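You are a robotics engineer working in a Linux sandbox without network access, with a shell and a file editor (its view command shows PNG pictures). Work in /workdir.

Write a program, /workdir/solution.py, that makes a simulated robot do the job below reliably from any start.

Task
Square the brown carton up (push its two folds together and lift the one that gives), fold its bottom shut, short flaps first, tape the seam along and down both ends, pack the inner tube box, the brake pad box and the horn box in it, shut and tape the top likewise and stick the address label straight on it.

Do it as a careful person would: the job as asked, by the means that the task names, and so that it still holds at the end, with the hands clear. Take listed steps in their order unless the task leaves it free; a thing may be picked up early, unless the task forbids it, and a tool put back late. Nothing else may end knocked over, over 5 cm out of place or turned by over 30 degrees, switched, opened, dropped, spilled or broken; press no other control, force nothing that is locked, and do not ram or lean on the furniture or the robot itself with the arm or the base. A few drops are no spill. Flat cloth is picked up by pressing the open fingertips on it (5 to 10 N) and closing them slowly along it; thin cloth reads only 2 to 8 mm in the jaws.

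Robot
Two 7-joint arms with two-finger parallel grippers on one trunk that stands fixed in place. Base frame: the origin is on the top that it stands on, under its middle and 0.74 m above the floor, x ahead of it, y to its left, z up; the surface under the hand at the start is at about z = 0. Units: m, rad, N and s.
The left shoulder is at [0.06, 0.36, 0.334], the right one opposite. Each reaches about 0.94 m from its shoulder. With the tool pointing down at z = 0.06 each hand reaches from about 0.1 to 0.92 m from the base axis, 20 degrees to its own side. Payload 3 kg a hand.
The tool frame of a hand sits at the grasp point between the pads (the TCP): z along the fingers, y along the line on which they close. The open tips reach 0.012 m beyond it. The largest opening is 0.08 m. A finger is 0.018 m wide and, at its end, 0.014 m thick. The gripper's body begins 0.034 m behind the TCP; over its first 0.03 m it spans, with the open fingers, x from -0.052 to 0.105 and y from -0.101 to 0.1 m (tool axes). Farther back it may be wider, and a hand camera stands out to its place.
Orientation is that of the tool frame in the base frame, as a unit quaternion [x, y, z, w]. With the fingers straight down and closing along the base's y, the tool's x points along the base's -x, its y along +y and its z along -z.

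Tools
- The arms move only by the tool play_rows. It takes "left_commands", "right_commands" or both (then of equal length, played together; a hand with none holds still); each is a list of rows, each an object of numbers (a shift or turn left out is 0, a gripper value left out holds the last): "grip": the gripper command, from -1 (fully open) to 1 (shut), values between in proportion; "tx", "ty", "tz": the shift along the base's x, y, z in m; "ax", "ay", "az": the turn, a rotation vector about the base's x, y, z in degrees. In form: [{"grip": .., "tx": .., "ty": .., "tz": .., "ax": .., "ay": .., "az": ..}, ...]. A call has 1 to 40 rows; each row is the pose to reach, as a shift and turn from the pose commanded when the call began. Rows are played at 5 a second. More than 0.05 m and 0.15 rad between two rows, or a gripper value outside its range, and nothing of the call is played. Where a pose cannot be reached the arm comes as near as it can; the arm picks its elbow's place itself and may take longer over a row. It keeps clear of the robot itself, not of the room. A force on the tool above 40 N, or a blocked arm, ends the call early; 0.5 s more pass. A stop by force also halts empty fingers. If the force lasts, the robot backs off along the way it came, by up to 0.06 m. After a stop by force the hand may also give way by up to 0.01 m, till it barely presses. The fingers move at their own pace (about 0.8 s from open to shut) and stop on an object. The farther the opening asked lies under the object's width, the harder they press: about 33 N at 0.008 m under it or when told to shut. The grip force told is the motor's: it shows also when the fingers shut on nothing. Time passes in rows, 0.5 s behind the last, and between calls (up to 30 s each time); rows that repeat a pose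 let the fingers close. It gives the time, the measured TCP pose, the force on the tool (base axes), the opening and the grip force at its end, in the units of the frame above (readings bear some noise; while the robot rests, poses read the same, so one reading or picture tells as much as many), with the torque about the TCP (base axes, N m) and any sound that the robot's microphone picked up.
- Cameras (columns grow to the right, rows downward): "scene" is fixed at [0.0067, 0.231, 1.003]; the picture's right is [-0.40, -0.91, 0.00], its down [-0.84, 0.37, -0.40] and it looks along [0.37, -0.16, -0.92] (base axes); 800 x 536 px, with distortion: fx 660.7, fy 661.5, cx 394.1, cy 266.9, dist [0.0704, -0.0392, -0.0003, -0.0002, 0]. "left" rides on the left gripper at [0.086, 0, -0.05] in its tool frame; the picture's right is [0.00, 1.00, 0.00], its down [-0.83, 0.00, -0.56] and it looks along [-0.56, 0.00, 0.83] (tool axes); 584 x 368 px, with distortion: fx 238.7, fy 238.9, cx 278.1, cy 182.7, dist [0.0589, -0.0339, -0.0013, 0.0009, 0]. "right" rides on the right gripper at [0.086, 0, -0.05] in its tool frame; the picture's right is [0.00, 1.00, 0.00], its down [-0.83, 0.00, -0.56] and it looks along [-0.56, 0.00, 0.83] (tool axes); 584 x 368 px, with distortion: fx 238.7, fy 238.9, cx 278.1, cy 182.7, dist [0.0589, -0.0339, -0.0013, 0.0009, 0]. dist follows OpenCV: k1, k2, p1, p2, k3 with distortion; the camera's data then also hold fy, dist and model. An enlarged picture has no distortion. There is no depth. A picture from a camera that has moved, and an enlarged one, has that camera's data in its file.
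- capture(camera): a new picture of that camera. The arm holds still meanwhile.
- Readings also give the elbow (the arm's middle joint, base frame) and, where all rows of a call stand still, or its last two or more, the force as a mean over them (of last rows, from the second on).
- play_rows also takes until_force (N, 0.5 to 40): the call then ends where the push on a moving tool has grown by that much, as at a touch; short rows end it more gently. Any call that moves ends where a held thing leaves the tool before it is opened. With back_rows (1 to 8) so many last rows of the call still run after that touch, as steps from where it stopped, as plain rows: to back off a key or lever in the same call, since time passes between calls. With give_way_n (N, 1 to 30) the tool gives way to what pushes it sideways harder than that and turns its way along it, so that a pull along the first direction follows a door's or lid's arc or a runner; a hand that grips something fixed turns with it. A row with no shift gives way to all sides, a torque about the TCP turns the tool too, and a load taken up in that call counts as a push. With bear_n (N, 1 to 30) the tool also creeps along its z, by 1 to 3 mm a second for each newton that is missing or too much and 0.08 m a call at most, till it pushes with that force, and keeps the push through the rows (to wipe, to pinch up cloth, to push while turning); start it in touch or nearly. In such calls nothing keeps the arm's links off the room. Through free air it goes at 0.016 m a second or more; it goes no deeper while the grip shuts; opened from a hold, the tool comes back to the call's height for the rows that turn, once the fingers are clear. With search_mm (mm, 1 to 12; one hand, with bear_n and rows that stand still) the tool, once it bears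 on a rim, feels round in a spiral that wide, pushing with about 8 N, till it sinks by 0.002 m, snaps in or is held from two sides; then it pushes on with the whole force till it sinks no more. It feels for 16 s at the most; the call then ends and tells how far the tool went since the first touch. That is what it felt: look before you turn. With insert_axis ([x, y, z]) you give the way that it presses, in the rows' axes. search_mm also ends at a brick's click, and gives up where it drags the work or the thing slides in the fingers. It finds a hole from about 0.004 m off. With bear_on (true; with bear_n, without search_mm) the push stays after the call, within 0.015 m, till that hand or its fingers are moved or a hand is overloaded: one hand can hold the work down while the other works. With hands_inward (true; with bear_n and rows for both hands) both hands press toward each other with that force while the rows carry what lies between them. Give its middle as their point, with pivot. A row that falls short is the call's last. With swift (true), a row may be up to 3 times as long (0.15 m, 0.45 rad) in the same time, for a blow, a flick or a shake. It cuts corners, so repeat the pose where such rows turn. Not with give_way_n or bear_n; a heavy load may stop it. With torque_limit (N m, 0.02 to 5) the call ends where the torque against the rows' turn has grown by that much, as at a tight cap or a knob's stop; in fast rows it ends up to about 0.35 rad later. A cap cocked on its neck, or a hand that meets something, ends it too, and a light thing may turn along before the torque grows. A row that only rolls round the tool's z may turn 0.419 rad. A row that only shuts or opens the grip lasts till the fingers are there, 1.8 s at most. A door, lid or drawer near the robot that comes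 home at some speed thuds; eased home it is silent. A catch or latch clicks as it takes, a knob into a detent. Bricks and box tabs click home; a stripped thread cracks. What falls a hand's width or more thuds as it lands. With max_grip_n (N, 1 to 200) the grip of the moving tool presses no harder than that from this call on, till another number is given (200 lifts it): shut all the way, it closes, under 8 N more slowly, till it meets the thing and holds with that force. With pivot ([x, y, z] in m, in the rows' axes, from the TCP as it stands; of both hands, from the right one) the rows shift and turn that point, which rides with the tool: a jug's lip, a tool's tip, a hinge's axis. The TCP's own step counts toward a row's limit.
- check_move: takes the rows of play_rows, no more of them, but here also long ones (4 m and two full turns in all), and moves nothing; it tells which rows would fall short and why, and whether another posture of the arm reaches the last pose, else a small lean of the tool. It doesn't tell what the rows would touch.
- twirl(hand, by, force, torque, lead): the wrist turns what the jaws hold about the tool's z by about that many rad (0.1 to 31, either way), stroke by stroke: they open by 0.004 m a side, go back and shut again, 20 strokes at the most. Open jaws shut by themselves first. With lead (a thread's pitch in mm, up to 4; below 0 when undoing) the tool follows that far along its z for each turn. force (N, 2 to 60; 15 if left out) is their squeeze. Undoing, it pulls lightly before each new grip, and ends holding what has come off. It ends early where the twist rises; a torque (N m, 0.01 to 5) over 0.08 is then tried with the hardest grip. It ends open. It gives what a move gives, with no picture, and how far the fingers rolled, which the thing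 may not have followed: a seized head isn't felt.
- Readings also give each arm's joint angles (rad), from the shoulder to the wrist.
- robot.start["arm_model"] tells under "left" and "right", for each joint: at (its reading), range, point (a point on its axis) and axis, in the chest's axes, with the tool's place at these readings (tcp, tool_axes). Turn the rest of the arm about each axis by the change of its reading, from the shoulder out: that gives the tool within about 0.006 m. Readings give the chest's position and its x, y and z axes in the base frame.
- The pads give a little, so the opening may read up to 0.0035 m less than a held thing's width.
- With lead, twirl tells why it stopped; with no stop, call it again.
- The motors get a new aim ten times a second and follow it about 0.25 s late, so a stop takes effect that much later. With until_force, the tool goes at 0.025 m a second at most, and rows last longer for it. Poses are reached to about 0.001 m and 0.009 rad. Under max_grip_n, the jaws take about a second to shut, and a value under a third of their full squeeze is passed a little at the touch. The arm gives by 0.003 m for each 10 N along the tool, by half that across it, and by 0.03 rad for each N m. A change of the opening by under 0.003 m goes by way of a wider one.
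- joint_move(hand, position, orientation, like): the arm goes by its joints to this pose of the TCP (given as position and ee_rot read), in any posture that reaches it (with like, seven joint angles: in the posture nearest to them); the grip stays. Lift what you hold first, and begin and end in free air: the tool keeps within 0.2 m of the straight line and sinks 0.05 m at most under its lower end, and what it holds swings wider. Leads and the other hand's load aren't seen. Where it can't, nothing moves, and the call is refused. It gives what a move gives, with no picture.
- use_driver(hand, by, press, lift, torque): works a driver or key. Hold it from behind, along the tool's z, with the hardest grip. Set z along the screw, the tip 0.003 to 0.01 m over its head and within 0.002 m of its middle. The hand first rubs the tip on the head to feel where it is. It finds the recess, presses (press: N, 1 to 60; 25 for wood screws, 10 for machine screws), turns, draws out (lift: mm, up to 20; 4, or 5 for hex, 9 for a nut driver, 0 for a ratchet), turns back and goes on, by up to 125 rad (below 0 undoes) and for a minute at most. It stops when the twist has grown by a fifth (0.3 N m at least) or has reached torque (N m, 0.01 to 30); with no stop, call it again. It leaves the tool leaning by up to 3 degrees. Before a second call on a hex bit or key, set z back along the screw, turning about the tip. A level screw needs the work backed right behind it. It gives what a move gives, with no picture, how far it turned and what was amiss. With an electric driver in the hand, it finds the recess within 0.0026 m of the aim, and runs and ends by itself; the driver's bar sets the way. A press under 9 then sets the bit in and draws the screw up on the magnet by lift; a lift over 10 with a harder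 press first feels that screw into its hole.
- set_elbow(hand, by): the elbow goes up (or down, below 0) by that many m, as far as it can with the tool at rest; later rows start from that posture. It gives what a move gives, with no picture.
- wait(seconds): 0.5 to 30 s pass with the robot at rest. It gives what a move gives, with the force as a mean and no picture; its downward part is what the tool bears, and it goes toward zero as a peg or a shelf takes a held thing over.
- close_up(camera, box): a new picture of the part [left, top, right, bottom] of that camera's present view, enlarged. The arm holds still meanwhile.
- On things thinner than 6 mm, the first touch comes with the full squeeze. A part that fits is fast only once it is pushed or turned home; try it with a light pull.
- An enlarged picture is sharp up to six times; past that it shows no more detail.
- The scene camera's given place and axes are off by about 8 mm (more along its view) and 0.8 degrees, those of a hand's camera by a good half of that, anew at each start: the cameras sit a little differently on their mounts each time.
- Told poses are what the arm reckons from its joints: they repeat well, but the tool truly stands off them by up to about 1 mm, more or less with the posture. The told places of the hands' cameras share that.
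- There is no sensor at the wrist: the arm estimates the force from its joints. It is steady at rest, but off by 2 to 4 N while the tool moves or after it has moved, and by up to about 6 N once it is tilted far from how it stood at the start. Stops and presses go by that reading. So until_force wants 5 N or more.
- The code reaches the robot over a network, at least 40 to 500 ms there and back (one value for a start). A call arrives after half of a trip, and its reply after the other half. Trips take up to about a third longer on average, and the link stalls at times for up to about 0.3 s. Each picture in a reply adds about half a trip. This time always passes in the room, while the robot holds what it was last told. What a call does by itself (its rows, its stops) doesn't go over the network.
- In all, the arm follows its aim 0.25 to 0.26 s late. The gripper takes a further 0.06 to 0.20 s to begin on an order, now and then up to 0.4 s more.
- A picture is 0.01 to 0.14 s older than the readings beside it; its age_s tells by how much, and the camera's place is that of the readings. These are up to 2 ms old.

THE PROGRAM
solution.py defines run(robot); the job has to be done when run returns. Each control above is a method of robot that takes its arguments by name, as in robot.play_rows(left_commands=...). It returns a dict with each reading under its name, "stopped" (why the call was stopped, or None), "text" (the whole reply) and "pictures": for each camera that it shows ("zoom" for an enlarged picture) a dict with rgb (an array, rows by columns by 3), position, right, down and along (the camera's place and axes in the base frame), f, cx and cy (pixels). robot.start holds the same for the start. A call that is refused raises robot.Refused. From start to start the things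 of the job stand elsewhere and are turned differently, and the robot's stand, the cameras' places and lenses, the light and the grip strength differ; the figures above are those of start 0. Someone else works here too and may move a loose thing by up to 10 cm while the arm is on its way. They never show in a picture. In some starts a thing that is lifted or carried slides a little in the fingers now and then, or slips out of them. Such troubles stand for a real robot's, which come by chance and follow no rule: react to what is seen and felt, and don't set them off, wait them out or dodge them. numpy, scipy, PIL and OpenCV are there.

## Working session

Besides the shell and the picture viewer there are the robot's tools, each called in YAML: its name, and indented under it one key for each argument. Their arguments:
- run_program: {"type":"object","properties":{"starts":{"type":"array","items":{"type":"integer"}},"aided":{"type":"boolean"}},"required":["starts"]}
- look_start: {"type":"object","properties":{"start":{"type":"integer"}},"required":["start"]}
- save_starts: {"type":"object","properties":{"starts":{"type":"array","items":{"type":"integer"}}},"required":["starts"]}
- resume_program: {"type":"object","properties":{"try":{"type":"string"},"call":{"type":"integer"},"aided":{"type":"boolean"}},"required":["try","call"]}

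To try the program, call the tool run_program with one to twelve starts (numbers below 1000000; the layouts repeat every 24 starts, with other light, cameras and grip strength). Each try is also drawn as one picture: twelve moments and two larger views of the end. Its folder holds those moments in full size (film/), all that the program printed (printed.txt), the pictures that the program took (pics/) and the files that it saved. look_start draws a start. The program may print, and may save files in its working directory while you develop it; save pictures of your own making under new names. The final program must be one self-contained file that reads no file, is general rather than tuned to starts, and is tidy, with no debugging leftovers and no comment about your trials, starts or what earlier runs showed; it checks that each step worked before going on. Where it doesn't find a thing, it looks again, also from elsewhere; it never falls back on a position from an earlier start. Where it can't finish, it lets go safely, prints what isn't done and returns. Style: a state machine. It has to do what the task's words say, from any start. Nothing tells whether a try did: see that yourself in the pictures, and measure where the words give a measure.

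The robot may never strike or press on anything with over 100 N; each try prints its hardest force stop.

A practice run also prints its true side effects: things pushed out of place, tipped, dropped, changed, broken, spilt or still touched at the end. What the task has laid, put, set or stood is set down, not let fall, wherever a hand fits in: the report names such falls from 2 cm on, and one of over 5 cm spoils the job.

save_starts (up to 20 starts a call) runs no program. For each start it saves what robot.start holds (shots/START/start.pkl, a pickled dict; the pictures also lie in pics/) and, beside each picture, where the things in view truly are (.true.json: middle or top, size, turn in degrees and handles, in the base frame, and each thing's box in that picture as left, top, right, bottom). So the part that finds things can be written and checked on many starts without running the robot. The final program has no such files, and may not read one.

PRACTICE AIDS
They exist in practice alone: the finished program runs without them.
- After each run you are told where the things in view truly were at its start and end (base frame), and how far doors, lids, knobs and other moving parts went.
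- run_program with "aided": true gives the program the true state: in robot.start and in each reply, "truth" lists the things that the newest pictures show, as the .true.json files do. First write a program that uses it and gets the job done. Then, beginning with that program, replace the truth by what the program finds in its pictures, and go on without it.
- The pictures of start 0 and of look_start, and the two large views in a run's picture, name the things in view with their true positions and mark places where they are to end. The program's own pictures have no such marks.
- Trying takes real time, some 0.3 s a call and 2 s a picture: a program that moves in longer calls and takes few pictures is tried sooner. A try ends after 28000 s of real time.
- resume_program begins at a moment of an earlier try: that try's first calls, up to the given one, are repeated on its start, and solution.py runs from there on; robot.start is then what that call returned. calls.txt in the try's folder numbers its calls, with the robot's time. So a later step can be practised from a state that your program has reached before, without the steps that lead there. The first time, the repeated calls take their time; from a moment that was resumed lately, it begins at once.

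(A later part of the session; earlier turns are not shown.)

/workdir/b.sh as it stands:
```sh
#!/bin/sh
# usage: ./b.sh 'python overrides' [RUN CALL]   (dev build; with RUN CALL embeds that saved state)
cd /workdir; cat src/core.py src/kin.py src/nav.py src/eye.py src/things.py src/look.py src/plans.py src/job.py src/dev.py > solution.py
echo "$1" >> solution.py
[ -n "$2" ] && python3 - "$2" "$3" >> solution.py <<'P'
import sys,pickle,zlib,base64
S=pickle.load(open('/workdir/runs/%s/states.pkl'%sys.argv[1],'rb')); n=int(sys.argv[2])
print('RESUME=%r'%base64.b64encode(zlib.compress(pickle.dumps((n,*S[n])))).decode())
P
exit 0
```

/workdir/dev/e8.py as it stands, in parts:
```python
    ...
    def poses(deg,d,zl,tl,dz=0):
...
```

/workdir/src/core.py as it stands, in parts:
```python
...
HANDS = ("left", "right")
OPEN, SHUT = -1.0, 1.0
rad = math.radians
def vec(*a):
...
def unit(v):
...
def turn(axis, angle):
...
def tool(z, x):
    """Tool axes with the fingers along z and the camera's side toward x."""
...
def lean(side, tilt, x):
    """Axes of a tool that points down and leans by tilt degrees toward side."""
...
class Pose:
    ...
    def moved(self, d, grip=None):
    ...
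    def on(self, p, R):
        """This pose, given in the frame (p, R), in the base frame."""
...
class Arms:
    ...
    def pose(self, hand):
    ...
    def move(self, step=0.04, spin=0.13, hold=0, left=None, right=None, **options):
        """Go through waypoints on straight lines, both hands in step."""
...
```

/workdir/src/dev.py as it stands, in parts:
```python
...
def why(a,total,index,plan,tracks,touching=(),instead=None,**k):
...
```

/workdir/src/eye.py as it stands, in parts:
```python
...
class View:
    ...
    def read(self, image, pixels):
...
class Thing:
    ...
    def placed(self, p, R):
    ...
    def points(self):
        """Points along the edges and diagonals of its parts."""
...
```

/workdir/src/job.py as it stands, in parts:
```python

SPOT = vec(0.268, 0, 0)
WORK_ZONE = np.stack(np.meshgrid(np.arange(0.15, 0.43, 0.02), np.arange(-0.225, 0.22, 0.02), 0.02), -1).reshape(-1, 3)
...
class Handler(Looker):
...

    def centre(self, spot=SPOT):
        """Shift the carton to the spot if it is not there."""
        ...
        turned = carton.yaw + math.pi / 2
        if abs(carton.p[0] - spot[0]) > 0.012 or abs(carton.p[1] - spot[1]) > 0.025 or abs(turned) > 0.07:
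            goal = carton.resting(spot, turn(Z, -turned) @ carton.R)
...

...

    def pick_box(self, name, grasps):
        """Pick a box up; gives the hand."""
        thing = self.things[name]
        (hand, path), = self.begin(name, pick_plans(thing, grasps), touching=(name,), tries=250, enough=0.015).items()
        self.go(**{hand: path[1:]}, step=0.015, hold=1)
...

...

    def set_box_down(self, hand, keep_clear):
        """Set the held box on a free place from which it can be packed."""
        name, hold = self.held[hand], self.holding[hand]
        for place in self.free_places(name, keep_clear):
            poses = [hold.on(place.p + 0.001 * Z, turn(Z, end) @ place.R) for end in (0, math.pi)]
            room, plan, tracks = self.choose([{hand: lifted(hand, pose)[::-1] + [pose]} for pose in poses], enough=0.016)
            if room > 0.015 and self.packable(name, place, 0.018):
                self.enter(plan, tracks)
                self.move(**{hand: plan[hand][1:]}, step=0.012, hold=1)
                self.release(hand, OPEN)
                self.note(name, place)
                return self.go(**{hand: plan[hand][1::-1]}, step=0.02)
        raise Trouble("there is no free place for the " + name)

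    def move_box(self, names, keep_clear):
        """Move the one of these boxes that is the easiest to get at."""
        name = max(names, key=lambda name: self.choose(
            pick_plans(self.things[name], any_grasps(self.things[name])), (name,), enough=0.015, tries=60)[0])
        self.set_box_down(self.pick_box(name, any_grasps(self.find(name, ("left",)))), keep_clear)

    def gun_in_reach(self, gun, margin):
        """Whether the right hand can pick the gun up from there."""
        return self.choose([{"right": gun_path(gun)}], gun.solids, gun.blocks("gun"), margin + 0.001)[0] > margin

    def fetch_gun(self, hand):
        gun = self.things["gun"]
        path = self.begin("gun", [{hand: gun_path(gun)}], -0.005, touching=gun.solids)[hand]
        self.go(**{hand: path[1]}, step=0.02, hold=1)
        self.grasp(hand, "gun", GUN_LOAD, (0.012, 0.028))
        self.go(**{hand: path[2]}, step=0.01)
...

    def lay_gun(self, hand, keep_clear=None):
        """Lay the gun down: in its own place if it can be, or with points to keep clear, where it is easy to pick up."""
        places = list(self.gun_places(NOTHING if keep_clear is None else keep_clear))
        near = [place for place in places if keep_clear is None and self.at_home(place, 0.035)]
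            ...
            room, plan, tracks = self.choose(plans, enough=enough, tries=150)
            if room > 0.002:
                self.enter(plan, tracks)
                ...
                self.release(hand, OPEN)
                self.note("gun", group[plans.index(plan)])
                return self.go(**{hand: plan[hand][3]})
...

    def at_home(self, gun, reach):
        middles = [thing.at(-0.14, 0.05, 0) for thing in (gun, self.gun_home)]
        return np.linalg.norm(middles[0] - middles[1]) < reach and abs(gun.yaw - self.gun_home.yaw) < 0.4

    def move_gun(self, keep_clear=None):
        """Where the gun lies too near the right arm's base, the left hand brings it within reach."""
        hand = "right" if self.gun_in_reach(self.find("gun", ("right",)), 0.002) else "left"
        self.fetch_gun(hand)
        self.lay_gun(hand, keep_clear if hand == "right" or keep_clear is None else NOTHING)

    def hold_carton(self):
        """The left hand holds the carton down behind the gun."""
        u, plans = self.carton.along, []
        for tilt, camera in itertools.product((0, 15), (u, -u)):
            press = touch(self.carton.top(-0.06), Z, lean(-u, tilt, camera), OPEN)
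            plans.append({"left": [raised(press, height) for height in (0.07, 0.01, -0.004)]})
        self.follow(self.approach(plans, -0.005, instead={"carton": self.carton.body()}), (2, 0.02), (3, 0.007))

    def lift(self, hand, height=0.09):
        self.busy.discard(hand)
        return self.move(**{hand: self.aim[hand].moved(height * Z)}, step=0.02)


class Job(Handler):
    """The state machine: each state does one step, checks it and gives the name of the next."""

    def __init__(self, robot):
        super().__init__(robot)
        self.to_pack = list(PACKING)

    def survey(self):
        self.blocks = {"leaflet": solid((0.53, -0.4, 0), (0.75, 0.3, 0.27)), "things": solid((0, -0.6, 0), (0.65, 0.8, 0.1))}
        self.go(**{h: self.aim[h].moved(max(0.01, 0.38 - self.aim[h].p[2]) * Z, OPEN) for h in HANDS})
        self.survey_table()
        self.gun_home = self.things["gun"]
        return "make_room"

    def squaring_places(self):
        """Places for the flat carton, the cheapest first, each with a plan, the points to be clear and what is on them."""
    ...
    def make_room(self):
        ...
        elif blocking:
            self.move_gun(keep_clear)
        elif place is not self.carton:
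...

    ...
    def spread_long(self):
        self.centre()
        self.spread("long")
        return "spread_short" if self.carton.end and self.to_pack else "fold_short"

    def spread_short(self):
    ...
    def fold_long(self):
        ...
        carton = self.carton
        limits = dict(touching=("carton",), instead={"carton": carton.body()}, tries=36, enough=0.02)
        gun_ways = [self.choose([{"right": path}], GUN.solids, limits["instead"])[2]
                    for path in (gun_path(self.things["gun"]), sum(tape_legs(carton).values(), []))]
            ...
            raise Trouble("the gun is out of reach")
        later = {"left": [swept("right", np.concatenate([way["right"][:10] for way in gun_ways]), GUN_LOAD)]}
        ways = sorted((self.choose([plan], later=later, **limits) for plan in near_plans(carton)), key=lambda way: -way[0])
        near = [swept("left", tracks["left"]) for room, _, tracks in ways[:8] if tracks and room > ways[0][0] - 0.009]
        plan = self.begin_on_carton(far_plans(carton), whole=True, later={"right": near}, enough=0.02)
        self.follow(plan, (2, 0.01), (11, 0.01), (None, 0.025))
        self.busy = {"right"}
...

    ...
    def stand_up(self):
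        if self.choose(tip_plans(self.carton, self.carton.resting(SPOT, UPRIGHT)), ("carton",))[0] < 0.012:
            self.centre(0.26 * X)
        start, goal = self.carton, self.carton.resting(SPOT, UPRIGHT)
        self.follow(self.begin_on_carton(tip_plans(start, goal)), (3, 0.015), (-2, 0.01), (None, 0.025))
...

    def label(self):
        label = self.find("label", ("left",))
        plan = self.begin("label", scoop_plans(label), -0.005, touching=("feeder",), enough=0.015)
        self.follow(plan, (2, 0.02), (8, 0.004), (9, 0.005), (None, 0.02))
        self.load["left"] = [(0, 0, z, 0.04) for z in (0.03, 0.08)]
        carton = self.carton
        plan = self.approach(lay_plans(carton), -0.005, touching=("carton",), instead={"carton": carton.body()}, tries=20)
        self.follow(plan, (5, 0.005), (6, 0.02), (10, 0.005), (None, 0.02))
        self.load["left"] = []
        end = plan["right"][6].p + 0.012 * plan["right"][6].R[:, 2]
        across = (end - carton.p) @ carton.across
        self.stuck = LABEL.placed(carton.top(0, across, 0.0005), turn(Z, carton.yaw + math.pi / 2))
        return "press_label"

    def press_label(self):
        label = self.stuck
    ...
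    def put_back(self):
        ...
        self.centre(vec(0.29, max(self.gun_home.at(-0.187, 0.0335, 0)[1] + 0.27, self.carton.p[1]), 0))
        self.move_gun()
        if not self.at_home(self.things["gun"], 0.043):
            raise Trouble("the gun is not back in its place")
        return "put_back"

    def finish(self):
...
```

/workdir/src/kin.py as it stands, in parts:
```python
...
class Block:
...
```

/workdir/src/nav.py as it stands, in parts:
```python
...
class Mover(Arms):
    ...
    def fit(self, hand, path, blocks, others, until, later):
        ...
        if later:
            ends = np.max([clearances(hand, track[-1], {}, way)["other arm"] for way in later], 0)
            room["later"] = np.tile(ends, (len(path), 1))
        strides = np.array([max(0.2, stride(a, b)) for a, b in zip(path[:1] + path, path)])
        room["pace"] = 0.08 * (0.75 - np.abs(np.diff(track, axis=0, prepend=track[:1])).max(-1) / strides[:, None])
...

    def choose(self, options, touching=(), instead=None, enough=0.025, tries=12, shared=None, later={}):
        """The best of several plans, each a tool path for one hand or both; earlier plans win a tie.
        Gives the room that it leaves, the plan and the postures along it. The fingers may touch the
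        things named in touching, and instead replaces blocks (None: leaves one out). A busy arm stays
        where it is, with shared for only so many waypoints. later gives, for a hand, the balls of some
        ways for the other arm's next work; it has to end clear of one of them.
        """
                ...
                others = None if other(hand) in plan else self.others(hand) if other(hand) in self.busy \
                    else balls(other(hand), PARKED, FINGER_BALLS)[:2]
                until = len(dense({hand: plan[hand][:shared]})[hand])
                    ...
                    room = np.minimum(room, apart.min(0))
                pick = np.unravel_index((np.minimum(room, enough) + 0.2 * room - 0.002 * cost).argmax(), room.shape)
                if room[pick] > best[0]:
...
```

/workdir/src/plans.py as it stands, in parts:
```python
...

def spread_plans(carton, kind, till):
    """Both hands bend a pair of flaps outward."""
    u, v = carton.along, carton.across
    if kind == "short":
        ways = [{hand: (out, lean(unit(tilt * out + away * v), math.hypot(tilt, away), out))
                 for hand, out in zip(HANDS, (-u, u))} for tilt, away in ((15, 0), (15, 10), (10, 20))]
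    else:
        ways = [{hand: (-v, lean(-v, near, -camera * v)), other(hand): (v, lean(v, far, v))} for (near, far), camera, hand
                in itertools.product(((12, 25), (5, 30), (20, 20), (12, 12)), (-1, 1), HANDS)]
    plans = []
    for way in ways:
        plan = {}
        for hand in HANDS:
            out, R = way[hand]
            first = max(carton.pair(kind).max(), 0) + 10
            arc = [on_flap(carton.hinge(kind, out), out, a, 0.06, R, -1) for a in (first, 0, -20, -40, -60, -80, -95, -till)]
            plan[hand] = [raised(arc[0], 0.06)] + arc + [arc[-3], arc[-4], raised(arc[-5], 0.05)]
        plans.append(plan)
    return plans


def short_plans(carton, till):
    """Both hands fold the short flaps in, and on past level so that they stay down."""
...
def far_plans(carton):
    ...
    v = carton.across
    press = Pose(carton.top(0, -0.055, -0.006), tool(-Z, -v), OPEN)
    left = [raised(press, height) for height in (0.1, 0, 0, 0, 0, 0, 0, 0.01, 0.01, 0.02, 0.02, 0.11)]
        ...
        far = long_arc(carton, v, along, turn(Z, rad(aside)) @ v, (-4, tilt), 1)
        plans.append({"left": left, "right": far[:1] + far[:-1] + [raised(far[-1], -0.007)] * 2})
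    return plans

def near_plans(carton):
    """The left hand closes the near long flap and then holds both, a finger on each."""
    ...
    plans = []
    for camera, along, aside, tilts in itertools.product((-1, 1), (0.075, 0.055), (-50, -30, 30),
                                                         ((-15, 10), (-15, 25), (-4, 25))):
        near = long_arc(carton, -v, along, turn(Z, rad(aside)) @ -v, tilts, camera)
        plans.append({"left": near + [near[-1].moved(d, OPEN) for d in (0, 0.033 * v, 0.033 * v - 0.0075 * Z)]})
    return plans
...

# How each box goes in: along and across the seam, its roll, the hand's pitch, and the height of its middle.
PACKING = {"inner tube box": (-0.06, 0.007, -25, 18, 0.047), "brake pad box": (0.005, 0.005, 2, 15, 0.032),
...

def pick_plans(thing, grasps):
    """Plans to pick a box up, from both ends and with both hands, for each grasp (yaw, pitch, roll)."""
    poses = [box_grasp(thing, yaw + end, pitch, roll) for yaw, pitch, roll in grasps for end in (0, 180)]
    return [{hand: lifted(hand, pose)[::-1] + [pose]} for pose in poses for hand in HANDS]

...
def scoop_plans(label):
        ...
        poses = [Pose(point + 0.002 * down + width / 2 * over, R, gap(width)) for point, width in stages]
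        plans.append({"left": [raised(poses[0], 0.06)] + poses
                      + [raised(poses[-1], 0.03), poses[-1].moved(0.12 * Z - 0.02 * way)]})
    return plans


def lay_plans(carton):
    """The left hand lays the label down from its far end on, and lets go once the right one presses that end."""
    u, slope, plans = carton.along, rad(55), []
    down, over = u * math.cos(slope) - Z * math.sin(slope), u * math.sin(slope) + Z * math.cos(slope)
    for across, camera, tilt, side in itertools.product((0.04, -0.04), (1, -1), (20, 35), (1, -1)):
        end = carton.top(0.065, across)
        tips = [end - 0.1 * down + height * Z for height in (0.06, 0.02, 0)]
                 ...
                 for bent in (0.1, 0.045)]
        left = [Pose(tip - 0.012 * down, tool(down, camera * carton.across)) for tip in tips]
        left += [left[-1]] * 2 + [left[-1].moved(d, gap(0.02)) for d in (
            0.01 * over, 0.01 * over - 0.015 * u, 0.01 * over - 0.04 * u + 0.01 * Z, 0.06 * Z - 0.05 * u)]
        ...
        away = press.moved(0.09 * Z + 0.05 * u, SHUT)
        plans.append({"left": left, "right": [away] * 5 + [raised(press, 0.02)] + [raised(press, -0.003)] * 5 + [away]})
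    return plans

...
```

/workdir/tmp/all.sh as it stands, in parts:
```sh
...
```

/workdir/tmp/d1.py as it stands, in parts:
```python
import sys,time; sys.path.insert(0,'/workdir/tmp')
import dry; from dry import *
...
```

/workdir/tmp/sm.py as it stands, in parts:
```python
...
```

```bash
cd /workdir; python3 - <<'E'
s=open('src/plans.py').read()
a=s.index('    press = Pose(carton.top(0, -0.055, -0.006)'); b=s.index('        plans.append({"left": left, "right": far[:1]')
s=s[:a]+'''    press = Pose(carton.top(0, -0.055, -0.005), lean(-v, 10, -v), OPEN)
    left = [raised(press, height) for height in (0.1, 0, 0, 0, 0, 0, 0, 0.01, 0.01, 0.02, 0.02, 0.11)]
    plans = []
    for tilt, aside, along in itertools.product((10, -4), (25, 50), (-0.06, -0.04)):
        far = long_arc(carton, v, along, turn(Z, rad(aside)) @ v, (tilt, 50), 1)
'''+s[b:]
a=s.index("    for camera, along, aside, tilts in itertools.product((-1, 1)"); b=s.index("        plans.append({\"left\": near +")
s=s[:a]+'''    for aside, along, tilts in itertools.product((30, 50), (0.055, 0.075), ((-15, 35), (-15, 25), (-4, 25))):
        near = long_arc(carton, -v, along, turn(Z, rad(aside)) @ -v, tilts, -1)
'''+s[b:]
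s=s.replace('''def near_plans(carton):''','''# The left arm's posture as it holds the long flaps shut.
HOLDING = vec(-0.77, -0.15, 2.05, 2.39, -0.59, 0.92, -0.92)


def near_plans(carton):''')
open('src/plans.py','w').write(s)
s=open('src/nav.py').read()
s=s.replace("shared=None, later={}):","shared=None, later={}, idle=PARKED):").replace("else balls(other(hand), PARKED, FINGER_BALLS)[:2]","else balls(other(hand), idle, FINGER_BALLS)[:2]")
s=s.replace('''A busy arm stays
        where it is, with shared for only so many waypoints. later gives,''','''A busy arm stays
        where it is, with shared for only so many waypoints; an idle one is taken to be in the posture idle. later gives,''')
open('src/nav.py','w').write(s)
s=open('src/job.py').read()
s=s.replace('''    def gun_in_reach(self, gun, margin):
        """Whether the right hand can pick the gun up from there."""
        return self.choose([{"right": gun_path(gun)}], gun.solids, gun.blocks("gun"), margin + 0.001)[0] > margin
''','''    def gun_in_reach(self, gun, margin, idle=HOLDING):
        """Whether the right hand can pick the gun up from there while the left one holds the carton."""
        instead = {**gun.blocks("gun"), "carton": None}
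        return self.choose([{"right": gun_path(gun)}], gun.solids, instead, margin + 0.001, idle=idle)[0] > margin
''')
a=s.index('        places = list(self.gun_places(NOTHING if'); b=s.index('            if room > 0.002:')
s=s[:a]+'''        free = self.gun_places(NOTHING if keep_clear is None else keep_clear)
        near = [place for place in itertools.islice(self.gun_places(NOTHING), 30) if self.at_home(place, 0.035)]
        for places in (near if keep_clear is None else [], (place for place in free if self.gun_in_reach(place, 0.014))):
            places = list(itertools.islice(places, 20))
            plans = [{hand: [pose.moved(0) for pose in gun_path(place)[::-1]]} for place in places]
            room, plan, tracks = self.choose(plans, enough=0.012, tries=20)
'''+s[b:]
s=s.replace('self.note("gun", group[plans.index(plan)])','self.note("gun", places[plans.index(plan)])')
s=s.replace('self.gun_in_reach(self.find("gun", ("right",)), 0.002)','self.gun_in_reach(self.find("gun", ("right",)), 0.002, PARKED)')
s=s.replace('''        gun_ways = [self.choose([{"right": path}], GUN.solids, limits["instead"])[2]''','''        gun_ways = [self.choose([{"right": path}], GUN.solids, limits["instead"], shared=7, idle=HOLDING)[2]''')
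s=s.replace('''        ways = sorted((self.choose([plan], later=later, **limits) for plan in near_plans(carton)), key=lambda way: -way[0])
        near = [swept("left", tracks["left"]) for room, _, tracks in ways[:8] if tracks and room > ways[0][0] - 0.009]
        plan = self.begin_on_carton(far_plans(carton), whole=True, later={"right": near}, enough=0.02)
''','''        near = self.choose(near_plans(carton), later=later, **limits)[2]
        plan = self.begin_on_carton(far_plans(carton), whole=True, later={"right": near and swept("left", near["left"])})
''').replace('''later = {"left": [swept("right", np.concatenate([way["right"][:10] for way in gun_ways]), GUN_LOAD)]}''','''later = {"left": swept("right", np.concatenate([way["right"][:10] for way in gun_ways]), GUN_LOAD)}''').replace(", tries=36, enough=0.02)",")")
open('src/job.py','w').write(s)
s=open('src/nav.py').read()
s=s.replace('''            ends = np.max([clearances(hand, track[-1], {}, way)["other arm"] for way in later], 0)
            room["later"] = np.tile(ends, (len(path), 1))
''','''            room["later"] = np.tile(clearances(hand, track[-1], {}, later)["other arm"], (len(path), 1))
''').replace('''the balls of some
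        ways for the other arm's next work; it has to end clear of one of them.''','''the balls of the
        other arm's next work, which it has to end clear of.''')
open('src/nav.py','w').write(s)
E
cat > tmp/d11.py <<'E'
import sys; sys.path.insert(0,'/workdir/tmp')
from d1 import *
for n in range(24):
  if n==19: continue
  a=job(n); c=Carton(SPOT,UPRIGHT).folded(long=90,short=90); a.note('carton',c)
  for b in BOXES: a.forget(b)
  L=a.things['label']; P=scoop_plans(L); r,p,t=a.choose(P,touching=('feeder',),enough=.015)
  print(n,L.p[:2]*100,'%.0f'%(math.degrees(L.yaw)+90),why(a,r,P.index(p),p,t,('feeder',)) if p else None)
a.load['left']=[(0,0,z,.04) for z in (.03,.08)]; P=lay_plans(c); lim=dict(touching=('carton',),instead={'carton':c.body()}); r,p,t=a.choose(P,tries=20,**lim); print(why(a,r,P.index(p),p,t,**lim))
E
./b.sh ''; python3 tmp/d11.py | grep -v guessed | grep -v ' 15$'
```

```text
0 [42. 26.] -1 #7 2 |l pole 2@3/13
5 [44. 33.] -8 #6 6 |l joints 6@12/13
6 [38. 24.] 0 #3 -18 |l joints -18@12/13
#2 20
```

```bash
cd /workdir; python3 - <<'E'
s=open('src/plans.py').read()
s=s.replace('''        plans.append({"left": [raised(poses[0], 0.06)] + poses
                      + [raised(poses[-1], 0.03), poses[-1].moved(0.12 * Z - 0.02 * way)]})
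''','''        poses = [raised(poses[0], 0.05)] + poses + [raised(poses[-1], 0.03), raised(poses[-1], 0.11)]
        plans += [{hand: poses} for hand in HANDS]
''')
s=s.replace('''def lay_plans(carton):
    """The left hand lays the label down from its far end on, and lets go once the right one presses that end."""
    u, slope, plans = carton.along, rad(55), []
''','''def lay_plans(carton, hand):
    """The hand lays the label down from its far end on, and lets go once the other one presses that end."""
    u, slope, plans = carton.along * np.sign(SHOULDER[hand][1]), rad(55), []
''').replace("end = carton.top(0.065, across)","end = carton.top(0, across) + 0.065 * u")
s=s.replace("        left = [Pose(tip - 0.012 * down, tool(down, camera * carton.across)) for tip in tips]\n        left += [left[-1]] * 2 + [left[-1].moved(","        laying = [Pose(tip - 0.012 * down, tool(down, camera * carton.across)) for tip in tips]\n        laying += [laying[-1]] * 2 + [laying[-1].moved(")
s=s.replace('''        plans.append({"left": left, "right": [away] * 5 + [raised(press, 0.02)] + [raised(press, -0.003)] * 5 + [away]})
''','''        ways = {hand: laying, other(hand): [away] * 5 + [raised(press, 0.02)] + [raised(press, -0.003)] * 5 + [away]}
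        plans.append({h: ways[h] for h in HANDS})
''')
open('src/plans.py','w').write(s)
s=open('src/job.py').read()
a=s.index('    def label(self):'); b=s.index('    def press_label(self):')
s=s[:a]+'''    def label(self):
        label = self.find("label", ("left",))
        plan = self.begin("label", scoop_plans(label), -0.005, touching=("feeder",), enough=0.015, tries=16)
        hand, = plan
        self.follow(plan, (2, 0.02), (8, 0.004), (9, 0.005), (None, 0.02))
        self.load[hand] = [(0, 0, z, 0.04) for z in (0.03, 0.08)]
        carton = self.carton
        plan = self.approach(lay_plans(carton, hand), -0.005, touching=("carton",), instead={"carton": carton.body()}, tries=20)
        self.follow(plan, (5, 0.005), (6, 0.02), (10, 0.005), (None, 0.02))
        self.load[hand] = []
        across = (plan[hand][0].p - carton.p) @ carton.across
        self.stuck = LABEL.placed(carton.top(0, across, 0.0005), turn(Z, carton.yaw + math.pi / 2))
        return "press_label"

'''+s[b:]
open('src/job.py','w').write(s)
E
sed -i 's/lay_plans(c)/lay_plans(c,"right")/; s/enough=.015)/enough=.015,tries=16)/' tmp/d11.py; ./b.sh ''; python3 tmp/d11.py | grep -v guessed | grep -v '#0 15$'; time tmp/all.sh 1 5 6 11 23 3 7 8 ;python3 tmp/sm.py 8 1 5 6 11 23 3 7 8
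```

```text
0 [42. 26.] -1 #1 15
3 [46. 23.] 1 #2 15
4 [45. 22.] 27 #12 15
5 [44. 33.] -8 #1 15
6 [38. 24.] 0 #9 15
17 [42. 45.] -15 #8 15
20 [43. 46.] -13 #8 15
#2 19
== 1 moves ['l-brak', 'l-inne', 'l-gun'] | end: 366 finish:
    201 spread_long 7 apart 5 arms 16 |l self 46@9/14 |r pole 18@8/14
== 5 moves ['r-inne', 'r-brak', 'l-gun'] | end: CRASH RuntimeError('no recovery') 
    make_room: there is no free place for the gun
== 6 moves ['r-horn', 'r-inne', 'r-gun'] | end: 377 finish:
    217 spread_long 7 apart 5 arms 16 |l self 46@9/14 |r pole 18@8/14
== 11 moves ['r-inne', 'l-gun'] | end: CRASH RuntimeError('no recovery') 
    make_room: there is no free place for the gun
== 23 moves ['l-brak', 'l-horn', 'r-gun'] | end: 407 finish:
    213 spread_long 7 apart 5 arms 16 |l self 46@9/14 |r pole 18@8/14
== 3 moves ['r-inne', 'r-gun'] | end: 375 finish:
    27 make_room 6 |r joints 6@3/7 at gun roll 5
    206 spread_long 7 apart 5 arms 16 |l self 46@9/14 |r pole 18@8/14
== 7 moves ['l-brak', 'l-horn', 'r-inne', 'r-gun'] | end: 379 finish:
    217 spread_long 7 apart 5 arms 16 |l self 46@9/14 |r pole 18@8/14
== 8 moves ['l-brak', 'r-horn', 'r-gun'] | end: 362 finish:
    202 spread_long 7 apart 5 arms 16 |l self 46@9/14 |r pole 18@8/14
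real	2m45.618s
user	5m24.206s
sys	0m1.825s
```

```bash
cd /workdir; python3 - <<'E'
s=open('src/job.py').read()
s=s.replace('''        for places in (near if keep_clear is None else [], (place for place in free if self.gun_in_reach(place, 0.014))):
            places = list(itertools.islice(places, 20))
''','''        easy = (place for place in free if self.gun_in_reach(place, 0.014, HOLDING if hand == "right" else PARKED))
        for places in (near if keep_clear is None else [], easy, easy, easy):
            places = list(itertools.islice(places, 20))
''')
open('src/job.py','w').write(s)
E
cat > tmp/d12.py <<'E'
import sys; sys.path.insert(0,'/workdir/tmp')
from d1 import *
a=job(12); a.blocks={}; a.note('leaflet',LEAFLET.placed((.48+.095,0,0),LYING))
c=Carton(SPOT,UPRIGHT); v=c.across; u=c.along; lim=dict(touching=('carton',),instead={'carton':c.body()},enough=.05); out=[]
def path(out,R,along):
    arc=[on_flap(c.hinge('long',out)+along*u,out,x,.06,R,-1) for x in (10,0,-20,-40,-60,-80,-95,-106)]
    return [raised(arc[0],.06)]+arc+[arc[-3],arc[-4],raised(arc[-5],.05)]
for nt,ft,cam,al,ns,fs in itertools.product((5,12,20,28),(12,25),(-1,1),(0,.03),(0,12,-12),(0,-12,12)):
    ways={'left':path(-v,tool(-Z+math.tan(rad(nt))*v+math.tan(rad(ns))*u,-cam*v),al),'right':path(v,tool(-Z-math.tan(rad(ft))*v-math.tan(rad(fs))*u,v),0)}
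    r,p,t=a.choose([ways],**lim)
    if p: out.append((r,(nt,ft,cam,al,ns,fs),why(a,min(r,.0148),0,p,t,**lim)))
for o in sorted(out,key=lambda o:-o[0])[:10]: print('%.0f'%(o[0]*1e3),o[1],o[2][6:])
for o in sorted([o for o in out if o[1][4:]==(0,0)],key=lambda o:-o[0])[:5]: print('%.0f'%(o[0]*1e3),o[1],o[2][6:])
E
./b.sh ''; time python3 tmp/d12.py & tmp/all.sh 5; wait; python3 tmp/sm.py 8 5
```

```text
20 (20, 25, -1, 0.03, -12, -12) apart 24 arms 20 |l pole 21@9/14 |r self 32@9/14
18 (5, 25, 1, 0.03, 0, 12) apart 35 arms 19 |l pole 18@9/14 |r self 33@0/14
17 (12, 25, 1, 0.03, -12, 0) apart 40 arms 27 |l pole 17@9/14 |r self 31@0/14
17 (12, 25, 1, 0.03, -12, 12) apart 38 arms 22 |l pole 17@9/14 |r self 38@0/14
17 (20, 25, -1, 0.03, -12, 0) apart 12 arms 17 |l pole 21@9/14 |r self 33@9/14
17 (12, 25, 1, 0.03, -12, -12) apart 43 arms 18 |l pole 17@9/14 |r self 32@9/14
16 (20, 25, -1, 0.03, 0, -12) apart 11 arms 26 |l pole 24@9/14 |r self 37@9/14
16 (5, 25, 1, 0.03, -12, 12) apart 34 arms 16 |l pole 16@9/14 |r self 29@0/14
15 (28, 25, -1, 0, 12, 0) apart 17 arms 37 |l pole 15@9/14 |r self 44@9/14
15 (28, 25, -1, 0, 12, -12) apart 17 arms 33 |l pole 15@9/14 |r self 37@9/14
14 (5, 25, 1, 0.03, 0, 0) apart 36 arms 14 |l pole 18@9/14 |r self 31@0/14
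11 (5, 25, 1, 0, 0, 0) apart 36 arms 21 |l pole 11@9/14 |r self 31@0/14
10 (12, 25, 1, 0.03, 0, 0) apart 41 arms 15 |l pole 10@8/14 |r self 38@9/14
5 (28, 12, -1, 0.03, 0, 0) part 8 arms 15 |l pole 5@8/14 |r self 44@0/14
5 (28, 25, -1, 0.03, 0, 0) part 20 arms 39 |l pole 5@8/14 |r self 44@9/14
== 5 moves ['r-inne', 'r-brak', 'l-gun', 'r-gun'] | end: CRASH RuntimeError('no recovery') 
    226 spread_long 7 apart 5 arms 16 |l self 46@9/14 |r pole 18@8/14
    322 tape 2 |r leaflet 2@27/37
    put_back: the gun is not back in its place
real	0m27.910s
user	0m26.676s
sys	0m0.914s
```

```bash
cd /workdir; python3 - <<'E'
s=open('src/plans.py').read()
a=s.index('def spread_plans('); b=s.index('def short_plans(')
s=s[:a]+'''def spread_plans(carton, kind, till):
    """Both hands bend a pair of flaps outward."""
    u, v = carton.along, carton.across
    if kind == "short":
        ways = [[(out, lean(unit(tilt * out + away * v), math.hypot(tilt, away), out), 0) for out in (-u, u)]
                for tilt, away in ((15, 0), (15, 10), (10, 20))]
    else:
        ways = [[(-v, lean(-v, tilt, -v), along * u), (v, lean(v, 25, v), along * u)][::order]
                for order, along, tilt in itertools.product((1, -1), (0, 0.025, -0.025), (12, 5))]
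    first, plans = max(carton.pair(kind).max(), 0) + 10, []
    for way in ways:
        arcs = [[on_flap(carton.hinge(kind, out) + shift, out, a, 0.06, R, -1)
                 for a in (first, 0, -20, -40, -60, -80, -95, -till)] for out, R, shift in way]
        plans.append({hand: [raised(arc[0], 0.06)] + arc + [arc[-3], arc[-4], raised(arc[-5], 0.05)]
                      for hand, arc in zip(HANDS, arcs)})
    return plans


'''+s[b:]
s=s.replace('''# How each box goes in''','''def gun_down_plans(hand, places):
    return [{hand: [pose.moved(0) for pose in gun_path(place)[::-1]]} for place in places]


# How each box goes in''')
open('src/plans.py','w').write(s)
s=open('src/job.py').read()
s=s.replace("SPOT = vec(0.268, 0, 0)","SPOT = vec(0.274, 0, 0)")
a=s.index('    def lay_gun(self'); b=s.index('    def hold_carton(self')
s=s[:a]+'''    def at_home(self, gun, reach):
        middles = [thing.at(-0.14, 0.05, 0) for thing in (gun, self.gun_home)]
        return np.linalg.norm(middles[0] - middles[1]) < reach and abs(gun.yaw - self.gun_home.yaw) < 0.4

    def home_places(self):
        return list(itertools.takewhile(lambda place: self.at_home(place, 0.035), self.gun_places(NOTHING)))

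    def lay_gun(self, hand, keep_clear=None):
        """Lay the gun down in its own place; failing that, or with points to keep clear, where it is easy to pick up."""
        easy = (place for place in self.gun_places(NOTHING if keep_clear is None else keep_clear)
                if self.gun_in_reach(place, 0.014, HOLDING if hand == "right" else PARKED))
        for group in (self.home_places() if keep_clear is None else [], easy, easy, easy):
            places = list(itertools.islice(group, 25))
            plans = gun_down_plans(hand, places)
            room, plan, tracks = self.choose(plans, enough=0.012, tries=25)
            if room > 0.004:
                self.enter(plan, tracks)
                self.follow(plan, (2, 0.02))
                self.move(**{hand: plan[hand][2]}, step=0.006, hold=1)
                self.release(hand, OPEN)
                self.note("gun", places[plans.index(plan)])
                return self.go(**{hand: plan[hand][3]})
        raise Trouble("there is no free place for the gun")

    def park_gun(self, keep_clear):
        """Where the gun lies too near the right arm's base, the left hand first brings it within reach."""
        hand = "right" if self.gun_in_reach(self.find("gun", ("right",)), 0.004, PARKED) else "left"
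        self.fetch_gun(hand)
        self.lay_gun(hand, keep_clear if hand == "right" else NOTHING)

    def pull_in(self, plans_for, **limits):
        """Shift the carton toward the robot if the leaflet leaves no room for the plans that come next."""
        cartons = [self.carton] + [self.carton.resting(x * X, self.carton.R) for x in (0.262, 0.25) if x < self.carton.p[0]]
        rooms = [self.choose(plans_for(carton), instead={"carton": None}, enough=0.01, **limits)[0] for carton in cartons]
        if np.argmax(rooms):
            self.centre(cartons[np.argmax(rooms)].p, 0.004)

'''+s[b:]
s=s.replace("def centre(self, spot=SPOT):","def centre(self, spot=SPOT, within=0.012):").replace("abs(carton.p[0] - spot[0]) > 0.012 or abs(carton.p[1] - spot[1]) > 0.025","abs(carton.p[0] - spot[0]) > within or abs(carton.p[1] - spot[1]) > 0.025")
s=s.replace("self.move_gun(keep_clear)","self.park_gun(keep_clear)")
s=s.replace('''        self.move_gun()
        if not self.at_home(self.things["gun"], 0.043):
            raise Trouble("the gun is not back in its place")
        return "put_back"
''','''        self.forget("gun")
        hand = max(HANDS[::-1], key=lambda h: self.choose(gun_down_plans(h, self.home_places()), enough=0.008, tries=25)[0])
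        self.note("gun", self.things["gun"])
        self.fetch_gun(hand)
        self.lay_gun(hand)
        if not self.at_home(self.find("gun", ("right",)), 0.043):
            raise Trouble("the gun is not back in its place")
        return "finish"
''')
s=s.replace('''        if self.choose(tip_plans(self.carton, self.carton.resting(SPOT, UPRIGHT)), ("carton",))[0] < 0.012:
            self.centre(0.26 * X)
''','''        self.pull_in(lambda carton: tip_plans(carton, carton.resting(SPOT, UPRIGHT)))
''')
s=s.replace('''        self.centre()
        carton = self.carton
        limits''','''        self.centre()
        self.pull_in(lambda carton: [{"right": sum(tape_legs(carton).values(), [])}])
        carton = self.carton
        limits''')
open('src/job.py','w').write(s)
E
./b.sh ''; time tmp/all.sh 5 11 9 13 14 15 16 17 18 20 21 22 ;python3 tmp/sm.py 9 5 11 9 13 14 15 16 17 18 20 21 22
```

```text
== 5 moves ['r-inne', 'r-brak', 'l-gun', 'r-gun'] | end: CRASH RuntimeError('no recovery') 
    235 spread_long 8 apart 36 arms 12 |l pole 8@9/14 |r self 37@2/14 at leaflet 5
    put_back: it is out of reach
== 11 moves ['r-inne', 'l-gun', 'r-gun'] | end: 438 finish:
    184 lay_down 6 apart 167 arms 36 |l joints 6@22/24 |r joints 6@21/24
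    221 spread_long 8 apart 36 arms 12 |l pole 8@9/14 |r self 37@2/14
== 9 moves ['r-brak'] | end: CRASH RuntimeError('no recovery') 
    make_room: there is no free place for the brake pad box
== 13 moves ['r-brak', 'l-horn', 'r-inne', 'r-gun'] | end: 384 finish:
    222 spread_long 8 apart 36 arms 12 |l pole 8@9/14 |r self 37@2/14
== 14 moves ['r-gun'] | end: 357 finish:
    172 spread_long 8 apart 36 arms 12 |l pole 8@9/14 |r self 37@2/14
    214 pack 7 |l joints 7@2/5
== 15 moves ['r-inne', 'r-gun'] | end: 376 finish:
    193 spread_long 8 apart 36 arms 12 |l pole 8@9/14 |r self 37@2/14
== 16 moves ['r-inne', 'r-gun'] | end: 358 finish:
    193 spread_long 8 apart 36 arms 12 |l pole 8@9/14 |r self 37@2/14
== 17 moves ['r-gun'] | end: 367 finish:
    177 spread_long 8 apart 36 arms 12 |l pole 8@9/14 |r self 37@2/14
    238 pack 7 |l joints 7@2/5 at feeder 4
== 18 moves ['r-gun'] | end: 372 finish:
    170 spread_long 8 apart 36 arms 12 |l pole 8@9/14 |r self 37@2/14
== 20 moves ['l-inne', 'r-gun'] | end: 406 finish:
    193 spread_long 8 apart 36 arms 12 |l pole 8@9/14 |r self 37@2/14
== 21 moves ['r-horn', 'l-brak'] | end: 354 finish:
    190 spread_long 8 apart 36 arms 12 |l pole 8@9/14 |r self 37@2/14
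== 22 moves ['r-brak', 'l-horn', 'l-inne', 'r-gun'] | end: 387 finish:
    216 spread_long 8 apart 36 arms 12 |l pole 8@9/14 |r self 37@2/14
real	5m19.449s
user	9m27.860s
sys	0m3.004s
```

```bash
cd /workdir; sed -i 's/- 0.002 \* cost/- 0.0008 * cost/' src/nav.py; tail -n 3 tmp/o5.txt; cat > tmp/d3.py <<'E'
import sys; sys.path.insert(0,'/workdir/tmp')
from d1 import *
a=job(9); name='brake pad box'; print(a.ends); hand=a.pick_box(name,any_grasps(a.things[name])); hold=a.holding[hand]; print(hand,a.line)
for place in a.free_places(name,WORK_ZONE):
    poses = [hold.on(place.p + 0.001 * Z, turn(Z, end) @ place.R) for end in (0, math.pi)]
    room, plan, tracks = a.choose([{hand: lifted(hand, pose)[::-1] + [pose]} for pose in poses], enough=0.016)
    print((place.p[:2]*100).round().astype(int).tolist(),round(math.degrees(place.yaw)),round(room*1e3),int(a.packable(name,place,.018)),end='; ')
E
./b.sh ''; python3 tmp/d3.py | cut -c1-1500
```

```text
416 put_back: [#2 25] [no plan]
put_back: it is out of reach
CRASH RuntimeError('no recovery') 
[np.float64(-0.666), np.float64(0.5339999999999999)]
right  [#1 15] r-brak
[32, 28] 0 16 0; [32, 28] 90 -16 0; [34, 28] 90 -40 0; [32, 30] 0 16 0; [32, 30] 90 12 0; [32, 30] 45 16 0; [32, 30] 135 16 0; [34, 30] 90 -40 0; [34, 30] 45 -11 0; [32, 33] 0 16 0; [34, 33] 0 16 1; [49, 43] 0 -1000 0; [49, 45] 0 -1000 0; [49, 45] 90 -1000 1; [49, 45] 45 -1000 1; [49, 45] 135 -1000 1; [52, 43] 0 -1000 0; [52, 43] 90 -1000 1; [52, 43] 45 -1000 1; [52, 43] 135 -1000 0; [52, 45] 0 -1000 1; [52, 45] 90 -1000 1; [52, 45] 45 -1000 1; [52, 45] 135 -1000 1; [49, 48] 0 -1000 1; [54, 43] 0 -1000 0; [54, 43] 90 -1000 1; [54, 43] 45 -1000 1; [54, 43] 135 -1000 0; [57, 40] 0 -1000 0; [57, 40] 135 -1000 0; [52, 48] 0 -1000 1; [54, 45] 0 -1000 1; [54, 45] 90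 -1000 1; [54, 45] 45 -1000 1; [54, 45] 135 -1000 1; [57, 43] 0 -1000 1; [57, 43] 90 -1000 1; [57, 43] 45 -1000 1; [57, 43] 135 -1000 1; [59, 40] 0 -1000 1; [59, 40] 90 -1000 1; [59, 40] 45 -1000 1; [59, 40] 135 -1000 0; [54, 48] 0 -1000 1; [57, 45] 0 -1000 1; [57, 45] 90 -1000 1; [57, 45] 45 -1000 1; [57, 45] 135 -1000 1; [62, 38] 45 -1000 1; [62, 38] 135 -1000 0; [59, 43] 0 -1000 1; [59, 43] 90 -1000 1; [59, 43] 45 -1000 1; [59, 43] 135 -1000 1; [64, 30] 90 -1000 0; [64, 33] 90 -1000 0; [62, 40] 0 -1000 1; [62, 40] 90 -1000 0; [62, 40] 45 -1000 1; [62, 40] 135 -1000 0; [57, 48] 0 -1000 1; [64, 35] 90 -1000 0; [64, 35] 45 -1000 1; [64, 35] 135 -1000 0; [59, 45] 0 -1000 1; [59, 45] 90 -1000 1; [59, 45] 45 -1000 1; [59, 45] 135 -1000 1; [62, 43] 0 -1000 1; [62, 43] 90 -1000 0; [62, 43] 45 -1000 1; [62, 43] 135 -1000 1; [6
```

```bash
cd /workdir; python3 - <<'E'
s=open('src/job.py').read()
a=s.index('    def set_box_down(self'); b=s.index('    def gun_in_reach(self')
s=s[:a]+'''    def set_box_down(self, hand, keep_clear):
        """Set the held box on a free place from which it can be packed; failing that, within the other hand's reach."""
        name, hold = self.held[hand], self.holding[hand]
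        for clear, suits in ((keep_clear, lambda place: self.packable(name, place, 0.018)),
                             (self.carton.points(), lambda place: self.ease(place, (other(hand),), 12) > 0.014)):
            for place in self.free_places(name, clear):
                poses = [hold.on(place.p + 0.001 * Z, turn(Z, end) @ place.R) for end in (0, math.pi)]
                room, plan, tracks = self.choose([{hand: lifted(hand, pose)[::-1] + [pose]} for pose in poses], enough=0.016)
                if room > 0.015 and suits(place):
                    self.enter(plan, tracks)
                    self.move(**{hand: plan[hand][1:]}, step=0.012, hold=1)
                    self.release(hand, OPEN)
                    self.note(name, place)
                    return self.go(**{hand: plan[hand][1::-1]}, step=0.02)
        raise Trouble("there is no free place for the " + name)

    def ease(self, box, hands, tries=60):
        """The room that these hands have to pick a box up."""
        own = {name: None for name in BOXES if self.things[name] is box}
        return self.choose(pick_plans(box, any_grasps(box), hands), instead=own, enough=0.015, tries=tries)[0]

    def move_box(self, names, keep_clear):
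        """Move the one of these boxes that is the easiest to get at."""
        name = max(names, key=lambda name: self.ease(self.things[name], HANDS))
        box = self.find(name, ("left",))
        hands = HANDS[:1] if self.ease(box, HANDS[:1], 24) > 0.014 else HANDS
        self.set_box_down(self.pick_box(name, any_grasps(box), hands), keep_clear)

'''+s[b:]
s=s.replace("def pick_box(self, name, grasps):","def pick_box(self, name, grasps, hands=HANDS):").replace("self.begin(name, pick_plans(thing, grasps), touching","self.begin(name, pick_plans(thing, grasps, hands), touching")
s=s.replace('''        hand = max(HANDS[::-1], key=lambda h: self.choose(gun_down_plans(h, self.home_places()), enough=0.008, tries=25)[0])
''','''        hand = max(HANDS[::-1], key=lambda h: min(self.choose(gun_down_plans(h, places), enough=0.008, tries=25)[0]
                                                  for places in (self.home_places(), [self.things["gun"]])))
''')
open('src/job.py','w').write(s)
s=open('src/plans.py').read()
s=s.replace("def pick_plans(thing, grasps):","def pick_plans(thing, grasps, hands=HANDS):").replace("for pose in poses for hand in HANDS]","for pose in poses for hand in hands]").replace("from both ends and with both hands, for each","from both ends, for each")
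open('src/plans.py','w').write(s)
E
./b.sh ''; tmp/all.sh 5 9; python3 tmp/sm.py 9 5 9; tail -n 7 tmp/o5.txt; ./b.sh 'ONCE=True;LOUD=("make_room","square","invert")'
```

```text
== 5 moves ['l-inne', 'r-brak', 'l-gun', 'r-gun', 'r-brak'] | end: 480 finish:
    251 spread_long 8 apart 36 arms 29 |l pole 8@9/14 |r self 29@0/14 at leaflet 5
== 9 moves ['l-brak', 'l-inne'] | end: 372 finish:
    194 spread_long 8 apart 36 arms 29 |l pole 8@9/14 |r self 29@0/14
357 fold_long: [#0 25] [#0 25] [#4 15 |l pole 15@2/18]
389 tape: [#0 15 |r other arm 23@2/7 at gun roll 5] r-gun [#0 17] [#1 25] put[ 32. -35.]
422 check_tape:
426 label: [#1 15] [#6 10 apart 16 arms 17 |l joints 10@0/18 |r joints 18@14/18]
443 press_label: [#0 25]
449 put_back: [#2 25] [#0 15 |l other arm 41@3/7 at gun roll 5] l-gun put[ 20. -23.]
480 finish:
```

run_program:
  starts: [12]
  aided: true

```text
start 12: the program ran to its end; ended at 137 s after 75 calls; force stops 0; side effects: pc pads is still touched; picture: runs/042_start12/film.png
truly, at the start (base frame, m): brown carton middle [0.371, 0.019, 0.002], turned -94.0 degrees; inner tube box middle [0.284, 0.276, 0.025], turned 4.0 degrees; brown carton inside top [0.327, 0.022, 0.084], turned -94.0 degrees; brake pad box middle [0.227, 0.378, 0.015], turned -121.0 degrees; horn box middle [0.392, 0.42, 0.023], turned -157.0 degrees; address label middle [0.499, 0.243, 0.075], turned -87.0 degrees; carton leaflet middle [0.634, -0.075, 0.133], turned -89.0 degrees; brown carton front top flap middle [0.462, 0.014, 0.002], turned to 0.0 degrees (shut 90.0, open 0.0); brown carton left top flap middle [0.461, 0.049, 0.008], turned to 0.0 degrees (shut 90.0, open 0.0); brown carton back top flap middle [0.452, -0.146, 0.011],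 turned to 0.0 degrees (shut 90.0, open 0.0); brown carton left wall middle [0.373, 0.054, 0.008], turned to 2.0 degrees (shut 90.0, open 0.0); brown carton back wall middle [0.361, -0.14, 0.011], turned to 178.0 degrees (shut 90.0, open 0.0); label feeder middle [0.525, 0.244, 0.038], turned -87.0 degrees; brown carton left bottom flap middle [0.286, 0.06, 0.008], turned to 0.0 degrees (shut 90.0, open 0.0); brown carton front bottom flap middle [0.28, 0.025, 0.002], turned to 0.0 degrees (shut 90.0, open 0.0); brown carton back bottom flap middle [0.27, -0.134, 0.011], turned to 0.0 degrees (shut 90.0, open 0.0)
truly, at the end (base frame, m): brown carton middle [0.371, 0.019, 0.002], turned -94.0 degrees; inner tube box middle [0.284, 0.276, 0.025], turned 4.0 degrees; brake pad box middle [0.34, 0.484, 0.285], turned -144.0 degrees; horn box middle [0.392, 0.42, 0.023], turned -157.0 degrees; address label middle [0.499, 0.243, 0.075], turned -87.0 degrees; label feeder middle [0.525, 0.244, 0.038], turned -87.0 degrees; red tape gun middle [0.328, -0.4, 0.029], turned 28.0 degrees
truly, parts that move: brown carton front top flap turns from 90 (shut) to 0 (open) degrees: 0 at the start, 0 to 0 on the way, 0 at the end; brown carton left top flap turns from 90 (shut) to 0 (open) degrees: 0 at the start, 0 to 0 on the way, 0 at the end; brown carton back top flap turns from 90 (shut) to 0 (open) degrees: 0 at the start, 0 to 0 on the way, 0 at the end; brown carton left wall turns from 90 (shut) to 0 (open) degrees: 2 at the start, 2 to 2 on the way, 2 at the end; brown carton back wall turns from 90 (shut) to 0 (open) degrees: 178 at the start, 178 to 178 on the way, 178 at the end; brown carton left bottom flap turns from 90 (shut) to 0 (open) degrees: 0 at the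 start, 0 to 0 on the way, 0 at the end; brown carton front bottom flap turns from 90 (shut) to 0 (open) degrees: 0 at the start, 0 to 0 on the way, 0 at the end; brown carton back bottom flap turns from 90 (shut) to 0 (open) degrees: 0 at the start, 0 to 0 on the way, 0 at the end
0 survey: ends[-64.  56.]
  REFUSED joint_move left it found no way there; nothing moved
  REFUSED joint_move left it found no way there; nothing moved
  REFUSED joint_move left it found no way there; nothing moved
  REFUSED joint_move left it found no way there; nothing moved
30 make_room: brake err(4.7,-0.7,-1) m0.75 [#7 15] 
    l[-0 -0 -0] c[366 -60 8] -4 a2  l-brak w45.8 
    l[-0 -1 -0] c[366 -60 8] -4 a2 
make_room: the left arm finds no way
CRASH RuntimeError('no recovery')
```

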